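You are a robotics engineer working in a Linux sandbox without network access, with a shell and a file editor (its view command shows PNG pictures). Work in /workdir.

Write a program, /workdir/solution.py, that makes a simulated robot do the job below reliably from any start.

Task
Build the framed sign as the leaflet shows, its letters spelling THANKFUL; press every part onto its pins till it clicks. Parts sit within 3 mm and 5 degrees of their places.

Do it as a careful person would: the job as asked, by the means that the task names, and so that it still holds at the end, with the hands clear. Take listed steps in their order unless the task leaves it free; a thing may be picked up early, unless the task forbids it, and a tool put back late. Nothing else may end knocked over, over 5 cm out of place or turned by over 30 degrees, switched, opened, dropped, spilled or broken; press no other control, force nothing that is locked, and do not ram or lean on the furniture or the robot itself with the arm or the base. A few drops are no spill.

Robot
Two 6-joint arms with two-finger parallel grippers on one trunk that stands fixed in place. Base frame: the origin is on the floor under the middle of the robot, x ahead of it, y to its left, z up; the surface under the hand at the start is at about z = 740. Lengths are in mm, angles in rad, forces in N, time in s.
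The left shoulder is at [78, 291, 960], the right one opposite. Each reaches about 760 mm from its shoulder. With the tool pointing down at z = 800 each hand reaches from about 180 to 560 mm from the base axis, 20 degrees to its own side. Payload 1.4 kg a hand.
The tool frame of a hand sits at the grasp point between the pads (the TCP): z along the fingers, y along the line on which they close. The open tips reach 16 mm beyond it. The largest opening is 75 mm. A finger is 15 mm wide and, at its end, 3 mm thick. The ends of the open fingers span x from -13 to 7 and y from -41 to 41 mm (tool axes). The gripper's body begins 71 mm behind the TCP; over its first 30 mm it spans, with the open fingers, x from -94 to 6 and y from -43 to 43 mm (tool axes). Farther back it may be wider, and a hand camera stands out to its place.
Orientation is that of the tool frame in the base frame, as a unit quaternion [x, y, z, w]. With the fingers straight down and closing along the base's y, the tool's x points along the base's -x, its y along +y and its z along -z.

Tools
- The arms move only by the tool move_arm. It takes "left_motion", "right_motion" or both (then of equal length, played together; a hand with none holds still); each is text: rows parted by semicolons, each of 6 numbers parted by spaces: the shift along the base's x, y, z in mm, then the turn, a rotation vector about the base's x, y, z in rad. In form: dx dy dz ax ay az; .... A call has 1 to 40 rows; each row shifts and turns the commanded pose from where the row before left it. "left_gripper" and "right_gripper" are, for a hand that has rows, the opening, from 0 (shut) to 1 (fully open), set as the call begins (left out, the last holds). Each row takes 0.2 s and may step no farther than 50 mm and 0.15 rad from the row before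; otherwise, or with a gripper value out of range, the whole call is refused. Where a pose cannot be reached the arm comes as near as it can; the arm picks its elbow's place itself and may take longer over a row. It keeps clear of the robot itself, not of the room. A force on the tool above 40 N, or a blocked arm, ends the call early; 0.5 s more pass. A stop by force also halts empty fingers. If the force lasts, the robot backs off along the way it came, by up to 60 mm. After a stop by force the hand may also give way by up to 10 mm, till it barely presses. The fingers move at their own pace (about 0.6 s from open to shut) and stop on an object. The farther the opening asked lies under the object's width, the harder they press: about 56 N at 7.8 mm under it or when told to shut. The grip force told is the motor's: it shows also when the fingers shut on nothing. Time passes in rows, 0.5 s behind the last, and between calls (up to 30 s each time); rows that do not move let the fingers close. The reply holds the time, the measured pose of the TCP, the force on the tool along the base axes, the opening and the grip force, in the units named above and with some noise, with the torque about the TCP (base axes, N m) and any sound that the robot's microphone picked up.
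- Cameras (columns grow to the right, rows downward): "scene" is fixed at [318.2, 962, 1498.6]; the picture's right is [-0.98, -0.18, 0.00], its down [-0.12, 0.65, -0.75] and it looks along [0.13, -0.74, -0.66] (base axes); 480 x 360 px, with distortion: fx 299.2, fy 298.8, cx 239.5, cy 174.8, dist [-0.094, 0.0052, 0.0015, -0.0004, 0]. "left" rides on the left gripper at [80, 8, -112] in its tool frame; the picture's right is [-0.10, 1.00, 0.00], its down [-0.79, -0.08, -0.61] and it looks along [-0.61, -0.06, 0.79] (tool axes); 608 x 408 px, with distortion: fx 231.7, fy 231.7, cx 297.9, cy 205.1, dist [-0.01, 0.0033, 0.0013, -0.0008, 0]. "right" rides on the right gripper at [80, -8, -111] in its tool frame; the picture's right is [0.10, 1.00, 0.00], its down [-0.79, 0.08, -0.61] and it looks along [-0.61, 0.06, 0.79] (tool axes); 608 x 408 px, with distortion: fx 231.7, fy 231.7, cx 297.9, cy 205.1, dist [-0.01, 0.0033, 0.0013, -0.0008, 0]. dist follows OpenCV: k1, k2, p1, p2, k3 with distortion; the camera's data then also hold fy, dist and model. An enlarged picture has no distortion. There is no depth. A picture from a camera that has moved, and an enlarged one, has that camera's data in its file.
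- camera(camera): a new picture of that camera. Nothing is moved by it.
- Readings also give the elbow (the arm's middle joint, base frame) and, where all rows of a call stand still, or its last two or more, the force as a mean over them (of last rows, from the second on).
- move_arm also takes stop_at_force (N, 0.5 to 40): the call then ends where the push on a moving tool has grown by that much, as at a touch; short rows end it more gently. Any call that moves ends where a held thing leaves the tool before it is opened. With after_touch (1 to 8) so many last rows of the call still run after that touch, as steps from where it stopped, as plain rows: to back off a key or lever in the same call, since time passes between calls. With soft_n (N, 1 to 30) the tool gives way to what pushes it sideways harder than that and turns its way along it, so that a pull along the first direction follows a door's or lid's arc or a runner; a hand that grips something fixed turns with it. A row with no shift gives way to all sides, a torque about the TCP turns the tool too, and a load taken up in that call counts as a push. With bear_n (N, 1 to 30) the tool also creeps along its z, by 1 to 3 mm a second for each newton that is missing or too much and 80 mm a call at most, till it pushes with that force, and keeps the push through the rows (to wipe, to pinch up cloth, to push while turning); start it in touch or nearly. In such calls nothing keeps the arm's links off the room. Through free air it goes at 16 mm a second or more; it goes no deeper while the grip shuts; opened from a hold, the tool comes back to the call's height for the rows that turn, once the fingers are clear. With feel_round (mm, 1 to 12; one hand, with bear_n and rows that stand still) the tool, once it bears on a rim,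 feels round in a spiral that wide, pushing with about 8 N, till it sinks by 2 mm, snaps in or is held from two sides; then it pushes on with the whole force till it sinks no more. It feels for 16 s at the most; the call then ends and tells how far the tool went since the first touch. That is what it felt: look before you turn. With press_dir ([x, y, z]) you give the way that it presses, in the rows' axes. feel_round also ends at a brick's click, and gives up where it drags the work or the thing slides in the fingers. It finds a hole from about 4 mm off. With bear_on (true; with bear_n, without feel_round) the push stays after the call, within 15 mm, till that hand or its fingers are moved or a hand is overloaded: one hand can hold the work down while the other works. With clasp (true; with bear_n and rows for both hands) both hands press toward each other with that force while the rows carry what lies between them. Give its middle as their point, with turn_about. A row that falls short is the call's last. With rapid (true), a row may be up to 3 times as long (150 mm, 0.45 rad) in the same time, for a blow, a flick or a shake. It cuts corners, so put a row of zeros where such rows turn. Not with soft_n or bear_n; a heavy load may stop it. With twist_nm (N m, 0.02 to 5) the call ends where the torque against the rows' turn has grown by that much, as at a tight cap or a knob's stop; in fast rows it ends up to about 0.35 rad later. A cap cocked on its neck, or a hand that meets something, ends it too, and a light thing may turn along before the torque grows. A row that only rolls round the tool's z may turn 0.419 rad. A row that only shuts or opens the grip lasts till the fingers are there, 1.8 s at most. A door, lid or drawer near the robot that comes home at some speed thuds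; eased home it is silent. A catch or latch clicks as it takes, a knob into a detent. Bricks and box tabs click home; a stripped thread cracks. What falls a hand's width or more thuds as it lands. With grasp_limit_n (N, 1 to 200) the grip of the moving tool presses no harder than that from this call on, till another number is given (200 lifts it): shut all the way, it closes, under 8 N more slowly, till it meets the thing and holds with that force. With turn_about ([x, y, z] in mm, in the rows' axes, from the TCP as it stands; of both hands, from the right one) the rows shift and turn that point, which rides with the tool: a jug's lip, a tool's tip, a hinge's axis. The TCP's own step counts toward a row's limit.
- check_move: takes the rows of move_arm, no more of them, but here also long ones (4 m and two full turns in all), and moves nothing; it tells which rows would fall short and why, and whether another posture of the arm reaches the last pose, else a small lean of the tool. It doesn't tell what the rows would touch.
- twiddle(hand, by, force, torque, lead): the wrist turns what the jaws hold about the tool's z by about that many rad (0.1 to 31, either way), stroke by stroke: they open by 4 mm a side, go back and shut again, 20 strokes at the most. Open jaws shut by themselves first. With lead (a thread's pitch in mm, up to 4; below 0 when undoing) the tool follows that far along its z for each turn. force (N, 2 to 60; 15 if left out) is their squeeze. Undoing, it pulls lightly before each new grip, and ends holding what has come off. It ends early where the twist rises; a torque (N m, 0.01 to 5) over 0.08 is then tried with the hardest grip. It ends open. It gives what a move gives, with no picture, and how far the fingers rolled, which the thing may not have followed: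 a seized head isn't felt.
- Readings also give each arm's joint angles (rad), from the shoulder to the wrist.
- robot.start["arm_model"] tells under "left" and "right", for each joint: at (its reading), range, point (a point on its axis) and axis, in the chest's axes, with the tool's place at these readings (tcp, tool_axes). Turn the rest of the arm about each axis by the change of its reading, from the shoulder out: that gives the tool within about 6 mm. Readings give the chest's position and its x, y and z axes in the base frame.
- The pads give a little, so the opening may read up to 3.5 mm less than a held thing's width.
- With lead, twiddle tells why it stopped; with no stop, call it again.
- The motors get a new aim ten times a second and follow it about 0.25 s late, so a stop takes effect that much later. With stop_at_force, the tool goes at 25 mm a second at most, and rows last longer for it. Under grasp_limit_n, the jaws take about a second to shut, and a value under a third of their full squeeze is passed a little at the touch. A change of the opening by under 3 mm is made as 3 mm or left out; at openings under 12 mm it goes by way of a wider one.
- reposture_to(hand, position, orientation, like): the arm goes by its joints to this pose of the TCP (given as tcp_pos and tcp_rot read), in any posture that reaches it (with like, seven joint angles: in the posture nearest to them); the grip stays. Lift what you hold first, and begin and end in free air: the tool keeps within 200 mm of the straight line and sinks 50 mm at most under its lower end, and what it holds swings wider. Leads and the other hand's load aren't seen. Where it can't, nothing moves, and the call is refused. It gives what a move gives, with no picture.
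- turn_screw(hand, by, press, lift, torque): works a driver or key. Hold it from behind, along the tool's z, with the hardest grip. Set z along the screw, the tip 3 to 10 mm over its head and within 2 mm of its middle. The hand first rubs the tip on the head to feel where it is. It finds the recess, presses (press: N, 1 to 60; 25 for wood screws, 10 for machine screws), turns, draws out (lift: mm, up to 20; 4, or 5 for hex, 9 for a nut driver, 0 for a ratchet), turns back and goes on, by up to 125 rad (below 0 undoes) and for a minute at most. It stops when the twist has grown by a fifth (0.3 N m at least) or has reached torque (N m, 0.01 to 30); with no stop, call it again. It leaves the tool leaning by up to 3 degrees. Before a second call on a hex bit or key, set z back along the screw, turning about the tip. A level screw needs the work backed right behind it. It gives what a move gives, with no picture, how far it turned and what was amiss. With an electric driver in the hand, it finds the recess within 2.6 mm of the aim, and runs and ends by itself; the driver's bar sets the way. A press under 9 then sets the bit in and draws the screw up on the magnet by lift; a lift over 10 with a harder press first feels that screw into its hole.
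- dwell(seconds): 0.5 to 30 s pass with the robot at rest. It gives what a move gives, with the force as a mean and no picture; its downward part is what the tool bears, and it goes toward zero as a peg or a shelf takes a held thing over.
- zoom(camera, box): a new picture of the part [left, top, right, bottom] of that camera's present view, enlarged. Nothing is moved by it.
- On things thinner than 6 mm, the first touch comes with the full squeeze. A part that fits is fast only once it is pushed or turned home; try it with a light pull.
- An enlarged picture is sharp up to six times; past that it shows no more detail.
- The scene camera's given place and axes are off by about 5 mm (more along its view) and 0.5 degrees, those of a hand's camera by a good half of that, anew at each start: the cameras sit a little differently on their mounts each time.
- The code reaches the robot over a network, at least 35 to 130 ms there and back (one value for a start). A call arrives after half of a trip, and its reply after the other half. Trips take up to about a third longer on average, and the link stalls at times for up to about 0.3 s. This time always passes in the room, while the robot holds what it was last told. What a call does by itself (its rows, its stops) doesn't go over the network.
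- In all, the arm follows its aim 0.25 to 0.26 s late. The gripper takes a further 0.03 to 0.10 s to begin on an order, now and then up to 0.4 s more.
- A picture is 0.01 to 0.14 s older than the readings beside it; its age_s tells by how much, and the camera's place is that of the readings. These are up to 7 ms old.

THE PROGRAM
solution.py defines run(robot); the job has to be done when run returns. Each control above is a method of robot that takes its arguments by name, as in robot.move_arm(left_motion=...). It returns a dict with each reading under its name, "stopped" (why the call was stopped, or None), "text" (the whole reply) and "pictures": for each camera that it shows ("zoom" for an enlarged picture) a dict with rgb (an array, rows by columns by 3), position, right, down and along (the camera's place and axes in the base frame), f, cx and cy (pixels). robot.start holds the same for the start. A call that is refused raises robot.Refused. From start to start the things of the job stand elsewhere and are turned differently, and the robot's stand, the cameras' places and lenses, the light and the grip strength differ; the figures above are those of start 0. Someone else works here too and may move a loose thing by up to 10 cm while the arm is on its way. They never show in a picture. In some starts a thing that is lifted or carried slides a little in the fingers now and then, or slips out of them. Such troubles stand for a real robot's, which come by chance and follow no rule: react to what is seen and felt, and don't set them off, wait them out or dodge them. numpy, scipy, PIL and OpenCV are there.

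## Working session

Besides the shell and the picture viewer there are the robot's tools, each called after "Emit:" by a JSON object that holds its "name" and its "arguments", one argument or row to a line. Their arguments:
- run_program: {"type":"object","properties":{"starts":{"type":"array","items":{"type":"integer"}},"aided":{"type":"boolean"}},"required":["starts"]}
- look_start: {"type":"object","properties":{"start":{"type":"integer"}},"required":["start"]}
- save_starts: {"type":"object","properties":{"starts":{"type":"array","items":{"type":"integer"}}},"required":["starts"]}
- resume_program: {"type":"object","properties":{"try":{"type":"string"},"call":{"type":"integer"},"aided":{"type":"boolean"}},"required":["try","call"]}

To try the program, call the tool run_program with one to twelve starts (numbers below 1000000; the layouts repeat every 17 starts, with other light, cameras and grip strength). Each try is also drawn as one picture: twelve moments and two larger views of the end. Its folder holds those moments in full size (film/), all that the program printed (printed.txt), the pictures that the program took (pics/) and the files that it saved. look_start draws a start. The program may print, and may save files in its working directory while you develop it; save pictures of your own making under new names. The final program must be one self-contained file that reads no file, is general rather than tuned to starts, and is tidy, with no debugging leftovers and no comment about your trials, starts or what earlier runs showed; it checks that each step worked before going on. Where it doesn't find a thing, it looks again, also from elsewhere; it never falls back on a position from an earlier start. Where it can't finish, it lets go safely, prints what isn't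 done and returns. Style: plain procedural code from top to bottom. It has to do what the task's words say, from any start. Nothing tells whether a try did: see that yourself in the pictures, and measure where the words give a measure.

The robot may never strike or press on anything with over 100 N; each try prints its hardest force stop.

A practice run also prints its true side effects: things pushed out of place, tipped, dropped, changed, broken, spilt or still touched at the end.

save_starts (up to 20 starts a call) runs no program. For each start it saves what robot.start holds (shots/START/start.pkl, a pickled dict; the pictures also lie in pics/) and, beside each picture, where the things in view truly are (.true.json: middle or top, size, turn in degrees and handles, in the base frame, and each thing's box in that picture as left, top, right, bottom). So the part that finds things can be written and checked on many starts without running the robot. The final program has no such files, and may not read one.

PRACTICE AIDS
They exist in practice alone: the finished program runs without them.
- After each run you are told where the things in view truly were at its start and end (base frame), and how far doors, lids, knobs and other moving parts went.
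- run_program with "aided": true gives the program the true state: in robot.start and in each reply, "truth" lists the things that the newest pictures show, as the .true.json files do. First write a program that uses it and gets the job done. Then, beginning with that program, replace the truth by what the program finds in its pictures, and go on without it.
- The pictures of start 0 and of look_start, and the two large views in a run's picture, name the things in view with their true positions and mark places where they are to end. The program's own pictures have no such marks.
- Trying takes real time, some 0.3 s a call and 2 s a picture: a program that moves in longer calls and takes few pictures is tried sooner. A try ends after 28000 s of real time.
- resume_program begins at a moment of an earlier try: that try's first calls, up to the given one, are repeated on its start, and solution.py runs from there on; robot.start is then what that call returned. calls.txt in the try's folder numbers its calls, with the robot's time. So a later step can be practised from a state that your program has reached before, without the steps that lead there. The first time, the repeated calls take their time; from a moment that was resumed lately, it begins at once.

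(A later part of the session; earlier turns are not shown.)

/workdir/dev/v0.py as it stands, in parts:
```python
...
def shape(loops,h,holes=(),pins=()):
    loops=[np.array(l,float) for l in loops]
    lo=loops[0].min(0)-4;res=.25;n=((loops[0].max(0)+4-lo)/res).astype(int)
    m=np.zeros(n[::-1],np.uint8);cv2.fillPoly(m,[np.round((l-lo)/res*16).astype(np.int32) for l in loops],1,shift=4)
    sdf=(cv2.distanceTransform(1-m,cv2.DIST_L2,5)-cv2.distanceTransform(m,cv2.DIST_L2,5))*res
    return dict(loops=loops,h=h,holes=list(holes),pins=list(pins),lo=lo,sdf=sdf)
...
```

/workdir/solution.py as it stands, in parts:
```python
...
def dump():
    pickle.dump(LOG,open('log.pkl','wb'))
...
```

```bash
cd /workdir; cat dev/e3.py; for d in 007_start4 008_start4 008_start5; do echo $d; cat runs/$d/printed.txt | cut -c1-220 | head -50; done
```

```text
def show(h,r):
    print(h[0],QC[h],'e',qq(r,h)-QC[h],r[h+'_force'],r[h+'_torque'],'STOP' if r['stopped'] else '', 'OOR' if 'out of reach' in r['text'] else '')
    if r['stopped'] or 'out of reach' in r['text']: CMD[h]=rd(r,h);QC[h]=qq(r,h)
def run(robot):
    init(robot);t0=time.time()
    np.set_printoptions(precision=2)
    for h in ('right','left'):
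      for q in ([-.17,.5,1.1,1.45,1.57,0],[-.17,.5,1.1,1.45,1.84,0],[-.17,.5,1.1,1.45,1.84,1.09],[-.17,.5,1.1,1.45,1.57,1.09],[-.17,.5,1.1,1.45,1.3,1.09],[-.17,.5,1.1,1.45,1.3,-1.09],[-.17,.5,1.1,1.45,1.84,-1.09],[-.17,.9,.7,1.45,1.57,0],[-.17,1.08,.45,1.45,1.57,0],[-.17,1.08,.45,1.45,1.84,0],[-.17,1.08,.45,1.45,1.84,1.09],[-.17,1.08,.45,1.1,1.84,1.09],[-.17,.5,1.1,1.2,1.57,0]):
        show(h,goq(h,np.array(q)))
    dump()
007_start4
1.1 [-0.68   0.481  1.317  1.324  1.598 -0.578] [ 0.001 -0.001  0.002 -0.003 -0.001 -0.008] [ 0.352 -0.067 -0.092] [0.4, -0.3, -0.1] [0.01, 0.01, 0.03] []
2.0 [-0.638  0.531  1.245  1.336  1.618 -0.439] [ 0.001 -0.002  0.003 -0.006 -0.004 -0.006] [ 1.12   0.019 -0.256] [-2.4, 0.8, -0.6] [0.01, -0.01, 0.01] []
3.1 [-0.595  0.581  1.173  1.348  1.638 -0.3  ] [ 0.    -0.     0.    -0.004 -0.003 -0.007] [ 0.932 -0.205 -0.066] [-0.3, 0.0, 0.5] [-0.01, -0.04, 0.0] []
4.0 [-0.553  0.632  1.101  1.36   1.658 -0.162] [-0.002  0.    -0.001 -0.006 -0.009 -0.007] [ 1.32  -0.491  0.147] [-3.0, 1.5, -1.6] [0.02, -0.04, 0.02] []
5.0 [-0.51   0.682  1.029  1.372  1.678 -0.023] [-0.003 -0.007  0.011 -0.011 -0.008 -0.01 ] [-0.078 -0.281 -0.255] [-3.8, 1.4, -0.8] [-0.01, -0.04, 0.04] []
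6.0 [-0.467  0.732  0.957  1.384  1.698  0.116] [ 0.001 -0.011  0.015 -0.009 -0.003 -0.003] [-0.724  1.29   0.777] [-3.4, 0.5, -0.7] [0.04, -0.02, 0.03] []
6.9 [-0.425  0.782  0.884  1.396  1.718  0.255] [-0.001 -0.016  0.027 -0.017 -0.009 -0.007] [-0.781  1.194 -0.318] [-2.0, 2.1, -1.5] [0.03, -0.01, 0.01] []
7.9 [-0.382  0.832  0.812  1.408  1.738  0.394] [ 0.    -0.006  0.014 -0.015 -0.005 -0.005] [ 1.091  0.41  -0.111] [-5.4, 1.2, -1.7] [0.04, -0.02, 0.01] []
8.8 [-0.339  0.882  0.74   1.42   1.758  0.533] [-0.003 -0.016  0.03  -0.038 -0.006 -0.009] [ 3.229 -1.878  0.024] [-4.3, 1.6, -1.0] [-0.06, -0.07, 0.01] []
9.9 [-0.297  0.933  0.668  1.432  1.778  0.671] [-0.001 -0.011  0.016 -0.071 -0.008 -0.008] [14.072 -3.682  1.303] [1.6, -0.4, 0.0] [-0.08, -0.19, 0.02] []
10.9 [-0.254  0.983  0.596  1.444  1.798  0.81 ] [ 0.001 -0.009  0.022 -0.107 -0.004 -0.004] [21.954 -4.109 -0.659] [2.5, -0.4, -0.5] [-0.05, -0.33, 0.03] []
11.8 [-0.212  1.033  0.524  1.456  1.818  0.949] [-0.001 -0.01   0.021 -0.159 -0.008 -0.008] [34.91  -7.065  3.251] [-6.2, -0.1, -2.6] [-0.12, -0.49, 0.0] []
12.8 [-0.169  1.083  0.452  1.468  1.838  1.088] [ 0.001 -0.011  0.042 -0.222 -0.004 -0.004] [46.372 -6.851  2.147] [-21.2, 3.0, -9.5] [-0.09, -0.76, 0.02] []
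13.5 [-0.169  1.083  0.452  1.468  1.838  1.088] [ 0.001  0.008  0.051 -0.238 -0.004 -0.006] [47.272 -6.651 -9.753] [-12.1, 2.3, -5.1] [-0.02, -0.04, 0.02] ['stopped (right hand): the force on the tool passed its limit a
19.3 [-0.723  0.431  1.389  1.312  1.578 -0.717] [ 0.002 -0.024  0.019  0.002  0.015  0.008] [-5.205  2.4    3.84 ] [2.1, -0.8, 0.6] [0.04, 0.04, 0.0] []
25.2 [-0.169  1.083  0.452  1.468  1.838  1.088] [-0.002 -0.004  0.007 -0.229  0.    -0.001] [ 53.572 -10.551   9.647] [-0.1, -0.6, -3.5] [-0.16, -0.83, 0.03] []
26.1 [-0.169  1.083  0.452  1.468  1.838  1.088] [-0.002  0.001  0.04  -0.264  0.    -0.002] [ 55.672 -11.051  -0.953] [2.6, 0.1, -0.3] [0.02, 0.01, -0.01] ['stopped (right hand): the force on the tool passed its limit a
008_start4
r [-0.17  0.5   1.1   1.45  1.57  0.  ] e [ 0.    0.   -0.01 -0.   -0.   -0.01] [2.1, -0.3, 0.6] [0.02, 0.01, 0.03]  
r [-0.17  0.5   1.1   1.45  1.84  0.  ] e [ 0.  0. -0. -0. -0. -0.] [2.8, -1.2, 1.2] [0.04, 0.02, 0.01]  
r [-0.17  0.5   1.1   1.45  1.84  1.09] e [ 0.    0.    0.   -0.    0.   -0.01] [-0.7, 0.1, -0.1] [-0.01, -0.05, -0.01]  
r [-0.17  0.5   1.1   1.45  1.57  1.09] e [ 0.    0.01 -0.01 -0.    0.01 -0.  ] [-2.7, 0.4, -2.0] [-0.01, -0.05, 0.01]  
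r [-0.17  0.5   1.1   1.45  1.3   1.09] e [ 0.    0.    0.   -0.    0.01 -0.  ] [0.0, -0.2, 0.2] [-0.03, -0.02, 0.02]  
r [-0.17  0.5   1.1   1.45  1.3  -1.09] e [ 0.   -0.    0.   -0.    0.    0.01] [2.4, -1.5, 1.4] [0.05, 0.01, -0.01]  
r [-0.17  0.5   1.1   1.45  1.84 -1.09] e [-0. -0.  0. -0. -0. -0.] [-0.7, 1.2, -1.6] [0.03, -0.01, -0.02]  
r [-0.17  0.9   0.7   1.45  1.57  0.  ] e [ 0.    0.   -0.   -0.08  0.01 -0.01] [-6.7, 0.7, -3.1] [-0.03, -0.26, 0.01]  
r [-0.17  1.08  0.45  1.45  1.57  0.  ] e [ 0.   -0.02  0.03 -0.19  0.   -0.01] [-5.0, 1.0, -1.4] [-0.13, -0.56, 0.0]  
r [-0.17  1.08  0.45  1.45  1.84  0.  ] e [ 0.    0.01  0.06 -0.25 -0.06 -0.01] [-6.3, 1.0, -3.5] [-0.05, -0.03, 0.0] STOP 
r [-0.17  1.08  0.45  1.45  1.84  1.09] e [-0.   -0.05  0.07 -0.17 -0.02 -0.01] [-5.4, 1.0, -2.2] [-0.06, -0.54, 0.02]  
r [-0.17  1.08  0.45  1.1   1.84  1.09] e [-0.   -0.05  0.06 -0.01 -0.02 -0.01] [-3.8, -0.2, -0.5] [-0.01, 0.03, -0.01]  
r [-0.17  0.5   1.1   1.2   1.57  0.  ] e [ 0.    0.   -0.02  0.03  0.    0.01] [3.4, -0.2, 1.1] [0.01, -0.04, -0.02]  
l [-0.17  0.5   1.1   1.45  1.57  0.  ] e [ 0.    0.01 -0.01 -0.    0.01  0.01] [-2.5, -0.8, -1.5] [0.05, -0.01, 0.02]  
l [-0.17  0.5   1.1   1.45  1.84  0.  ] e [ 0.    0.   -0.   -0.   -0.01 -0.  ] [-2.9, -0.5, -1.7] [-0.02, -0.03, -0.04]  
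l [-0.17  0.5   1.1   1.45  1.84  1.09] e [ 0.  0. -0.  0. -0. -0.] [-3.1, 0.7, -1.7] [0.01, -0.04, -0.01]  
l [-0.17  0.5   1.1   1.45  1.57  1.09] e [-0.    0.   -0.    0.01  0.    0.  ] [-0.6, -0.3, -0.3] [0.02, 0.03, -0.02]  
l [-0.17  0.5   1.1   1.45  1.3   1.09] e [-0. -0.  0. -0.  0.  0.] [3.7, 0.0, 1.4] [0.02, 0.02, 0.01]  
l [-0.17  0.5   1.1   1.45  1.3  -1.09] e [-0.   -0.    0.01 -0.    0.    0.  ] [2.1, -0.3, 1.4] [0.04, -0.01, 0.04]  
l [-0.17  0.5   1.1   1.45  1.84 -1.09] e [ 0.  0. -0.  0. -0.  0.] [1.7, 1.5, 0.5] [-0.01, 0.04, -0.04]  
l [-0.17  0.9   0.7   1.45  1.57  0.  ] e [ 0.   -0.   -0.    0.01  0.01 -0.  ] [-3.0, -1.3, -1.7] [0.01, 0.06, 0.0]  
l [-0.17  1.08  0.45  1.45  1.57  0.  ] e [ 0.  0.  0.  0.  0. -0.] [3.7, 0.7, -0.6] [-0.02, 0.05, -0.02]  
l [-0.17  1.08  0.45  1.45  1.84  0.  ] e [ 0.    0.01 -0.02  0.01 -0.   -0.  ] [3.2, 1.3, 0.4] [-0.03, 0.03, 0.02]  
l [-0.17  1.08  0.45  1.45  1.84  1.09] e [ 0.    0.01 -0.02  0.01  0.   -0.  ] [-2.0, -1.3, 0.3] [-0.03, -0.04, -0.05]  
l [-0.17  1.08  0.45  1.1   1.84  1.09] e [ 0.    0.08 -0.17  0.08  0.   -0.  ] [-0.7, 0.2, 1.0] [-0.02, -0.01, -0.01]  
l [-0.17  0.5   1.1   1.2   1.57  0.  ] e [ 0.    0.    0.   -0.    0.01  0.01] [3.5, 0.8, 0.7] [0.02, 0.01, 0.01]  
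008_start5
r [-0.17  0.5   1.1   1.45  1.57  0.  ] e [ 0.    0.   -0.01  0.    0.   -0.01] [-3.1, 0.9, -1.1] [-0.01, 0.01, 0.03]  
r [-0.17  0.5   1.1   1.45  1.84  0.  ] e [ 0.  0. -0.  0. -0. -0.] [-2.6, 0.7, -1.9] [0.03, -0.03, 0.04]  
r [-0.17  0.5   1.1   1.45  1.84  1.09] e [ 0.    0.01 -0.01  0.    0.   -0.01] [1.4, -0.3, 0.7] [-0.05, 0.03, 0.03]  
r [-0.17  0.5   1.1   1.45  1.57  1.09] e [ 0.    0.   -0.    0.    0.01 -0.  ] [0.2, 0.1, -0.5] [-0.02, -0.03, 0.0]  
r [-0.17  0.5   1.1   1.45  1.3   1.09] e [ 0.    0.   -0.    0.    0.01 -0.  ] [2.7, -1.1, 1.4] [-0.04, 0.01, -0.01]  
r [-0.17  0.5   1.1   1.45  1.3  -1.09] e [ 0.   -0.    0.   -0.    0.    0.01] [-1.0, -0.7, -0.8] [-0.03, -0.03, -0.02]  
r [-0.17  0.5   1.1   1.45  1.84 -1.09] e [ 0.  0. -0.  0. -0. -0.] [-0.2, -0.8, -0.5] [0.03, -0.04, -0.02]  
r [-0.17  0.9   0.7   1.45  1.57  0.  ] e [ 0.    0.01 -0.03  0.01  0.01 -0.  ] [-4.2, 1.3, -0.8] [-0.03, 0.03, 0.01]  
r [-0.17  1.08  0.45  1.45  1.57  0.  ] e [ 0.    0.03 -0.07  0.03  0.01 -0.  ] [-2.5, 0.6, 0.2] [-0.04, -0.02, 0.03]  
r [-0.17  1.08  0.45  1.45  1.84  0.  ] e [ 0.    0.04 -0.07  0.04  0.   -0.  ] [1.8, -0.4, -1.4] [0.03, 0.03, 0.02]  
r [-0.17  1.08  0.45  1.45  1.84  1.09] e [-0.    0.02 -0.05  0.03  0.   -0.01] [0.9, 0.5, 0.4] [0.03, 0.02, 0.01]  
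r [-0.17  1.08  0.45  1.1   1.84  1.09] e [ 0.    0.02 -0.05  0.02  0.   -0.01] [-2.8, -0.5, -1.2] [0.0, -0.01, -0.01]  
r [-0.17  0.5   1.1   1.2   1.57  0.  ] e [-0.    0.01 -0.01  0.    0.    0.  ] [3.6, -0.3, -0.1] [0.01, 0.01, -0.04]  
l [-0.17  0.5   1.1   1.45  1.57  0.  ] e [-0.    0.   -0.01 -0.    0.    0.  ] [-2.8, -0.1, -1.0] [-0.02, -0.02, 0.03]  
l [-0.17  0.5   1.1   1.45  1.84  0.  ] e [ 0.    0.   -0.   -0.   -0.01  0.  ] [0.2, -0.4, 0.4] [-0.04, -0.02, 0.01]  
l [-0.17  0.5   1.1   1.45  1.84  1.09] e [ 0. -0.  0. -0. -0. -0.] [-1.8, -0.8, -1.4] [0.0, -0.02, -0.02]  
l [-0.17  0.5   1.1   1.45  1.57  1.09] e [ 0.    0.   -0.01  0.    0.01 -0.  ] [-1.6, -0.3, -2.4] [0.0, -0.01, 0.0]  
l [-0.17  0.5   1.1   1.45  1.3   1.09] e [ 0.    0.   -0.01  0.01  0.01  0.  ] [-0.2, 1.0, -1.7] [0.05, -0.02, -0.01]  
l [-0.17  0.5   1.1   1.45  1.3  -1.09] e [ 0.  0. -0.  0.  0.  0.] [-0.8, -0.1, -1.0] [0.0, 0.0, 0.0]  
l [-0.17  0.5   1.1   1.45  1.84 -1.09] e [ 0.    0.   -0.01 -0.    0.    0.  ] [-2.7, -1.5, -1.9] [-0.03, -0.05, -0.02]  
l [-0.17  0.9   0.7   1.45  1.57  0.  ] e [ 0.   -0.01  0.   -0.07  0.01 -0.01] [-4.7, -0.3, -2.1] [0.09, -0.3, -0.05]  
l [-0.17  1.08  0.45  1.45  1.57  0.  ] e [ 0.    0.04 -0.08 -0.17  0.   -0.  ] [-12.1, -1.7, -5.8] [0.16, -0.79, -0.02]  
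l [-0.17  1.08  0.45  1.45  1.84  0.  ] e [ 0.    0.05  0.03 -0.27 -0.17 -0.  ] [-30.2, -5.9, -10.1] [0.0, -0.06, 0.01] STOP 
l [-0.17  1.08  0.45  1.45  1.84  1.09] e [ 0.    0.07  0.05 -0.22 -0.16 -1.09] [-7.5, -0.9, -3.7] [0.01, 0.04, -0.02] STOP 
l [-0.17  1.08  0.45  1.1   1.84  1.09] e [ 0.01  0.06  0.05  0.1  -0.11 -0.81] [2.2, 0.5, -0.6] [-0.02, 0.03, -0.01] STOP 
l [-0.17  0.5   1.1   1.2   1.57  0.  ] e [ 0.    0.   -0.02 -0.    0.    0.01] [3.8, 0.4, 0.6] [0.0, 0.06, 0.0]  
```

```bash
mkdir -p /workdir/src; cd /workdir; cat > src/a_geo.py <<'E'
import cv2
import numpy as np
from scipy.optimize import least_squares
from scipy.spatial.transform import Rotation

TABLE = 740.0
HANDS = ('left', 'right')
EYE = np.eye(4)


# ---------------------------------------------------------------- poses

def turn(v):
    return Rotation.from_rotvec(v).as_matrix()


def turn_of(R):
    return Rotation.from_matrix(R).as_rotvec()


def about(axis, angle):
    """Rotation matrices about the x, y or z axis (0, 1, 2) for any array of angles."""
    c, s = np.cos(angle), np.sin(angle)
    R = np.zeros(np.shape(angle) + (3, 3))
    i, j = (axis + 1) % 3, (axis + 2) % 3
    R[..., axis, axis], R[..., i, i], R[..., j, j], R[..., j, i], R[..., i, j] = 1, c, c, s, -s
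    return R


def pose(R, p):
    T = np.zeros(np.broadcast_shapes(np.shape(R)[:-2], np.shape(p)[:-1]) + (4, 4))
    T[..., :3, :3], T[..., :3, 3], T[..., 3, 3] = R, p, 1
    return T


def inv(T):
    R = np.swapaxes(T[..., :3, :3], -1, -2)
    return pose(R, -(R @ T[..., :3, 3:])[..., 0])


def flat(x, y, yaw=0.0, z=TABLE):
    return pose(about(2, yaw), np.stack(np.broadcast_arrays(x, y, z), -1))


def yaw_of(T):
    return np.arctan2(T[..., 1, 0], T[..., 0, 0])


def levelled(T, z=TABLE):
    return flat(T[0, 3], T[1, 3], yaw_of(T), z)


def raised(T, dz):
    return flat(0, 0, 0, dz) @ T


def place(T, P):
    """The points P, given in the frame T, in the frame that T is given in."""
    P = np.asarray(P, float)
    if P.ndim == 1:
        return T[..., :3, :3] @ P + T[..., :3, 3]
    return P @ np.swapaxes(T[..., :3, :3], -1, -2) + T[..., None, :3, 3]


def moved(T, d, pivot):
    """T shifted by d[:3] and turned by the rotation vector d[3:] about the pivot."""
    R = turn(d[3:])
    return pose(R, pivot + d[:3] - R @ pivot) @ T


def offset(A, B):
    """Shift and rotation vector that lead from the pose A to the pose B."""
    return np.r_[B[:3, 3] - A[:3, 3], turn_of(B[:3, :3] @ A[:3, :3].T)]


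def blend(A, B, s):
    return moved(A, offset(A, B) * s, A[:3, 3])


def wrap(a):
    return (a + np.pi) % (2 * np.pi) - np.pi


def norm(v):
    return np.linalg.norm(v, axis=-1)


def downward(p, yaw=0.0, tilt=0.0, roll=0.0):
    """Tool pose at p, rolled about its own axis, with the fingers leaning from straight down toward yaw."""
    return pose(about(2, yaw) @ about(1, -tilt) @ about(2, roll) @ np.diag([-1.0, 1, -1]), p)

E
cat > src/c_arm.py <<'E'

# ---------------------------------------------------------------- arm model

BASE = {'left': np.array([60.0, 300, 960]), 'right': np.array([60.0, -300, 960])}
UPPER, FORE, WRIST, SHOULDER = 264.0, np.array([245.0, 0, 60]), 74.0, 20.0
HAND = np.array([44.0, 0, 166.3])
TOOL_AXES = np.array([[0.0, 0, 1], [0, 1, 0], [-1, 0, 0]])
STRAIGHT = np.arctan2(FORE[2], FORE[0])
JOINT_LOW = np.array([-2.0, -1.2, STRAIGHT, -1.53, -1.53, -2.055])
JOINT_HIGH = np.array([2.0, 2.0, 2.9, 1.53, 1.53, 2.055])
# Spread of the arm's errors: joint offsets, joint sag, base pose, tool pose.
ERROR_SPREAD = np.array([.01, .03, .03, .07, .04, .07, 0, .02, .02, .02, .02, .01,
                         20, 20, 15, .015, .02, .005, 1, 1, 1, .006, .006, .006])

robot = None
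arms = {}


def chain(hand, q):
    """Tool pose at the joint angles q, and the tool's lever about each joint under gravity."""
    R1 = about(2, q[..., 0])
    R2 = R1 @ about(1, q[..., 1])
    R3 = R2 @ about(1, q[..., 2] - np.pi / 2)
    R4 = R3 @ about(1, q[..., 3])
    R5 = R4 @ about(2, q[..., 4])
    R = R5 @ about(0, q[..., 5]) @ TOOL_AXES
    p2 = BASE[hand] + SHOULDER * R1[..., 0]
    p3 = p2 + UPPER * R2[..., 2]
    p4 = p3 + R3 @ FORE
    p5 = p4 + WRIST * R4[..., 0]
    p = p5 + R @ HAND
    axes = np.stack([R1[..., 2], R1[..., 1], R1[..., 1], R1[..., 1], R4[..., 2], R5[..., 0]], -2)
    lever = np.cross(axes, p[..., None, :] - np.stack([p2, p2, p3, p4, p5, p5], -2))[..., 2]
    return pose(R, p), lever / 300


def joints(hand, T):
    """Joint angles for the tool pose T, and how many mm the arm could still stretch."""
    w = place(T, -HAND) - BASE[hand]
    q1 = np.arctan2(w[..., 1], w[..., 0])
    M = about(2, -q1) @ T[..., :3, :3] @ TOOL_AXES.T
    pitch = np.arctan2(-M[..., 2, 0], M[..., 0, 0])
    pitch = np.where(pitch < -1.5, pitch + 2 * np.pi, pitch)
    r = norm(w[..., :2]) - SHOULDER - WRIST * np.cos(pitch)
    z = w[..., 2] + WRIST * np.sin(pitch)
    fore, span = norm(FORE), np.hypot(r, z)
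    bend = np.arccos(np.clip((span ** 2 - UPPER ** 2 - fore ** 2) / (2 * UPPER * fore), -1, 1))
    q2 = np.arctan2(r, z) - np.arctan2(fore * np.sin(bend), UPPER + fore * np.cos(bend))
    q3 = bend + STRAIGHT
    q = [q1, q2, q3, pitch - q2 - q3 + np.pi / 2, np.arcsin(np.clip(M[..., 1, 0], -1, 1)),
         np.arctan2(-M[..., 1, 2], M[..., 1, 1])]
    return np.stack(q, -1), UPPER + fore - span


def true_pose(hand, read, x=None):
    """Where the tool truly is when its pose is read as given; x holds the arm's errors."""
    x = arms[hand]['error'] if x is None else x
    q = joints(hand, read)[0]
    nominal, lever = chain(hand, q)
    T = chain(hand, q + x[:6] + x[6:12] * lever)[0] @ inv(nominal) @ read
    return moved(T, x[12:18], BASE[hand]) @ pose(turn(x[21:]), x[18:21])


def read_pose(hand, T, rounds=4):
    """The pose to command so that the tool truly comes to T."""
    read = T
    for _ in range(rounds):
        read = read @ inv(true_pose(hand, read)) @ T
    return read

E
cat > dev/t1.py <<'E'
import pickle,time
LOG=[]
def call(n,**k):
    t=time.time();r=getattr(robot,n)(**k)
    r2=dict(r);r2['pictures']={a:{**p,'rgb':cv2.imencode('.png',p['rgb'])[1]} for a,p in r['pictures'].items()}
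    LOG.append((n,k,r2,time.time()-t));return r
def rd(r,h): return pose(Rotation.from_quat(r[h+'_tcp_rot']).as_matrix(),r[h+'_tcp_pos'])
CMD={}
def go(h,T,**k):
    q0=joints(h,CMD[h])[0];q1=joints(h,T)[0]
    n=int(max(np.abs(q1-q0).max()/.08,norm(T[:3,3]-CMD[h][:3,3])/32))+1
    Ts=[CMD[h]]+list(chain(h,q0+(q1-q0)*np.linspace(0,1,n+1)[1:,None])[0])
    r=call('move_arm',**{h+'_motion':';'.join(' '.join('%.5f'%v for v in offset(a,b)) for a,b in zip(Ts,Ts[1:]))},**k)
    CMD[h]=Ts[-1]
    if r['stopped'] or 'out of reach' in r['text']: print('STOP',r['text']);CMD[h]=rd(r,h)
    return r
def polar(h,r,az,z,tilt=0,roll=0):
    s=1 if h=='right' else -1
    return downward(np.r_[BASE[h][:2]+r*np.array([np.cos(az*s),np.sin(az*s)]),z],az*s,tilt,roll*s)
def run(r):
    global robot
    robot=r;t0=time.time()
    LOG.append(('start',{},{k:v for k,v in r.start.items() if k!='pictures'},0))
    for h in HANDS:CMD[h]=rd(r.start,h)
    for h in HANDS: go(h,polar(h,280,-1.,980))
    for h in HANDS:
        for i,v in enumerate([(260,-.55,985,0),(450,-.5,940,.2),(450,.05,940,.2),(450,.6,940,.2),(260,.55,985,0)]):
            go(h,polar(h,*v),**{h+'_gripper':0})
            call('zoom',camera=h,box=[0,0,608,408])
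        go(h,polar(h,280,-1.,900),**{h+'_gripper':1})
        call('zoom',camera=h,box=[200,140,400,274])
        for u in (240,360): call('zoom',camera=h,box=[u-50,150,u+50,217])
        go(h,polar(h,280,-1.,901),**{h+'_gripper':.3});call('dwell',seconds=.5)
        call('zoom',camera=h,box=[250,150,350,217])
        go(h,polar(h,280,-1.,980))
    pickle.dump(LOG,open('log.pkl','wb'));print(t0,time.time()-t0,[(l[0][0],round(l[3],1)) for l in LOG])
E
cat src/a_geo.py src/c_arm.py dev/t1.py > solution.py
python - <<'E'
import sys,pickle;sys.path.insert(0,'/workdir')
from solution import *
st=pickle.load(open('shots/3/start.pkl','rb'))
for h in HANDS:
    T=rd(st,h);q,s=joints(h,T);print(q,st[h+'_joint angles'],s,offset(T,chain(h,q)[0]))
    for v in [(260,-.55,985,0),(450,-.5,940,.2),(280,-1.,980)]:print(joints(h,polar(h,*v)))
E
```

```text
[-0.49137228  0.18839857  1.52706349  1.42061087 -0.00612631 -0.48538921] [0.49, 0.188, 0.0, 1.529, 1.419, 1.564, 0.485] 103.17073712146345 [-5.68434189e-14  5.68434189e-14  0.00000000e+00  2.33969239e-17
  5.13877128e-17 -6.28803213e-17]
(array([5.50000000e-01, 1.20673675e-01, 1.67752820e+00, 1.34339077e+00,
       0.00000000e+00, 7.93270241e-17]), np.float64(127.60119967609768))
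(array([5.00000000e-01, 7.22138629e-01, 9.84981031e-01, 1.23447299e+00,
       1.11494921e-17, 4.35518484e-18]), np.float64(35.3666504301691))
(array([ 1.00000000e+00,  1.97354606e-01,  1.60796498e+00,  1.33627307e+00,
        0.00000000e+00, -8.76027161e-17]), np.float64(116.02491042323811))
[-0.52105548  0.08107764  1.64390509  1.4126414  -0.00694624 -0.51706927] [-0.52, 0.08, 0.0, 1.644, 1.414, 1.58, -0.517] 121.94635962491685 [0.00000000e+00 0.00000000e+00 0.00000000e+00 6.51541821e-18
 5.02191937e-18 3.53139468e-17]
(array([-5.50000000e-01,  1.20673675e-01,  1.67752820e+00,  1.34339077e+00,
        0.00000000e+00, -7.93270241e-17]), np.float64(127.60119967609768))
(array([-5.00000000e-01,  7.22138629e-01,  9.84981031e-01,  1.23447299e+00,
       -1.11494921e-17, -4.35518484e-18]), np.float64(35.3666504301691))
(array([-1.00000000e+00,  1.97354606e-01,  1.60796498e+00,  1.33627307e+00,
        0.00000000e+00,  8.76027161e-17]), np.float64(116.02491042323811))
```

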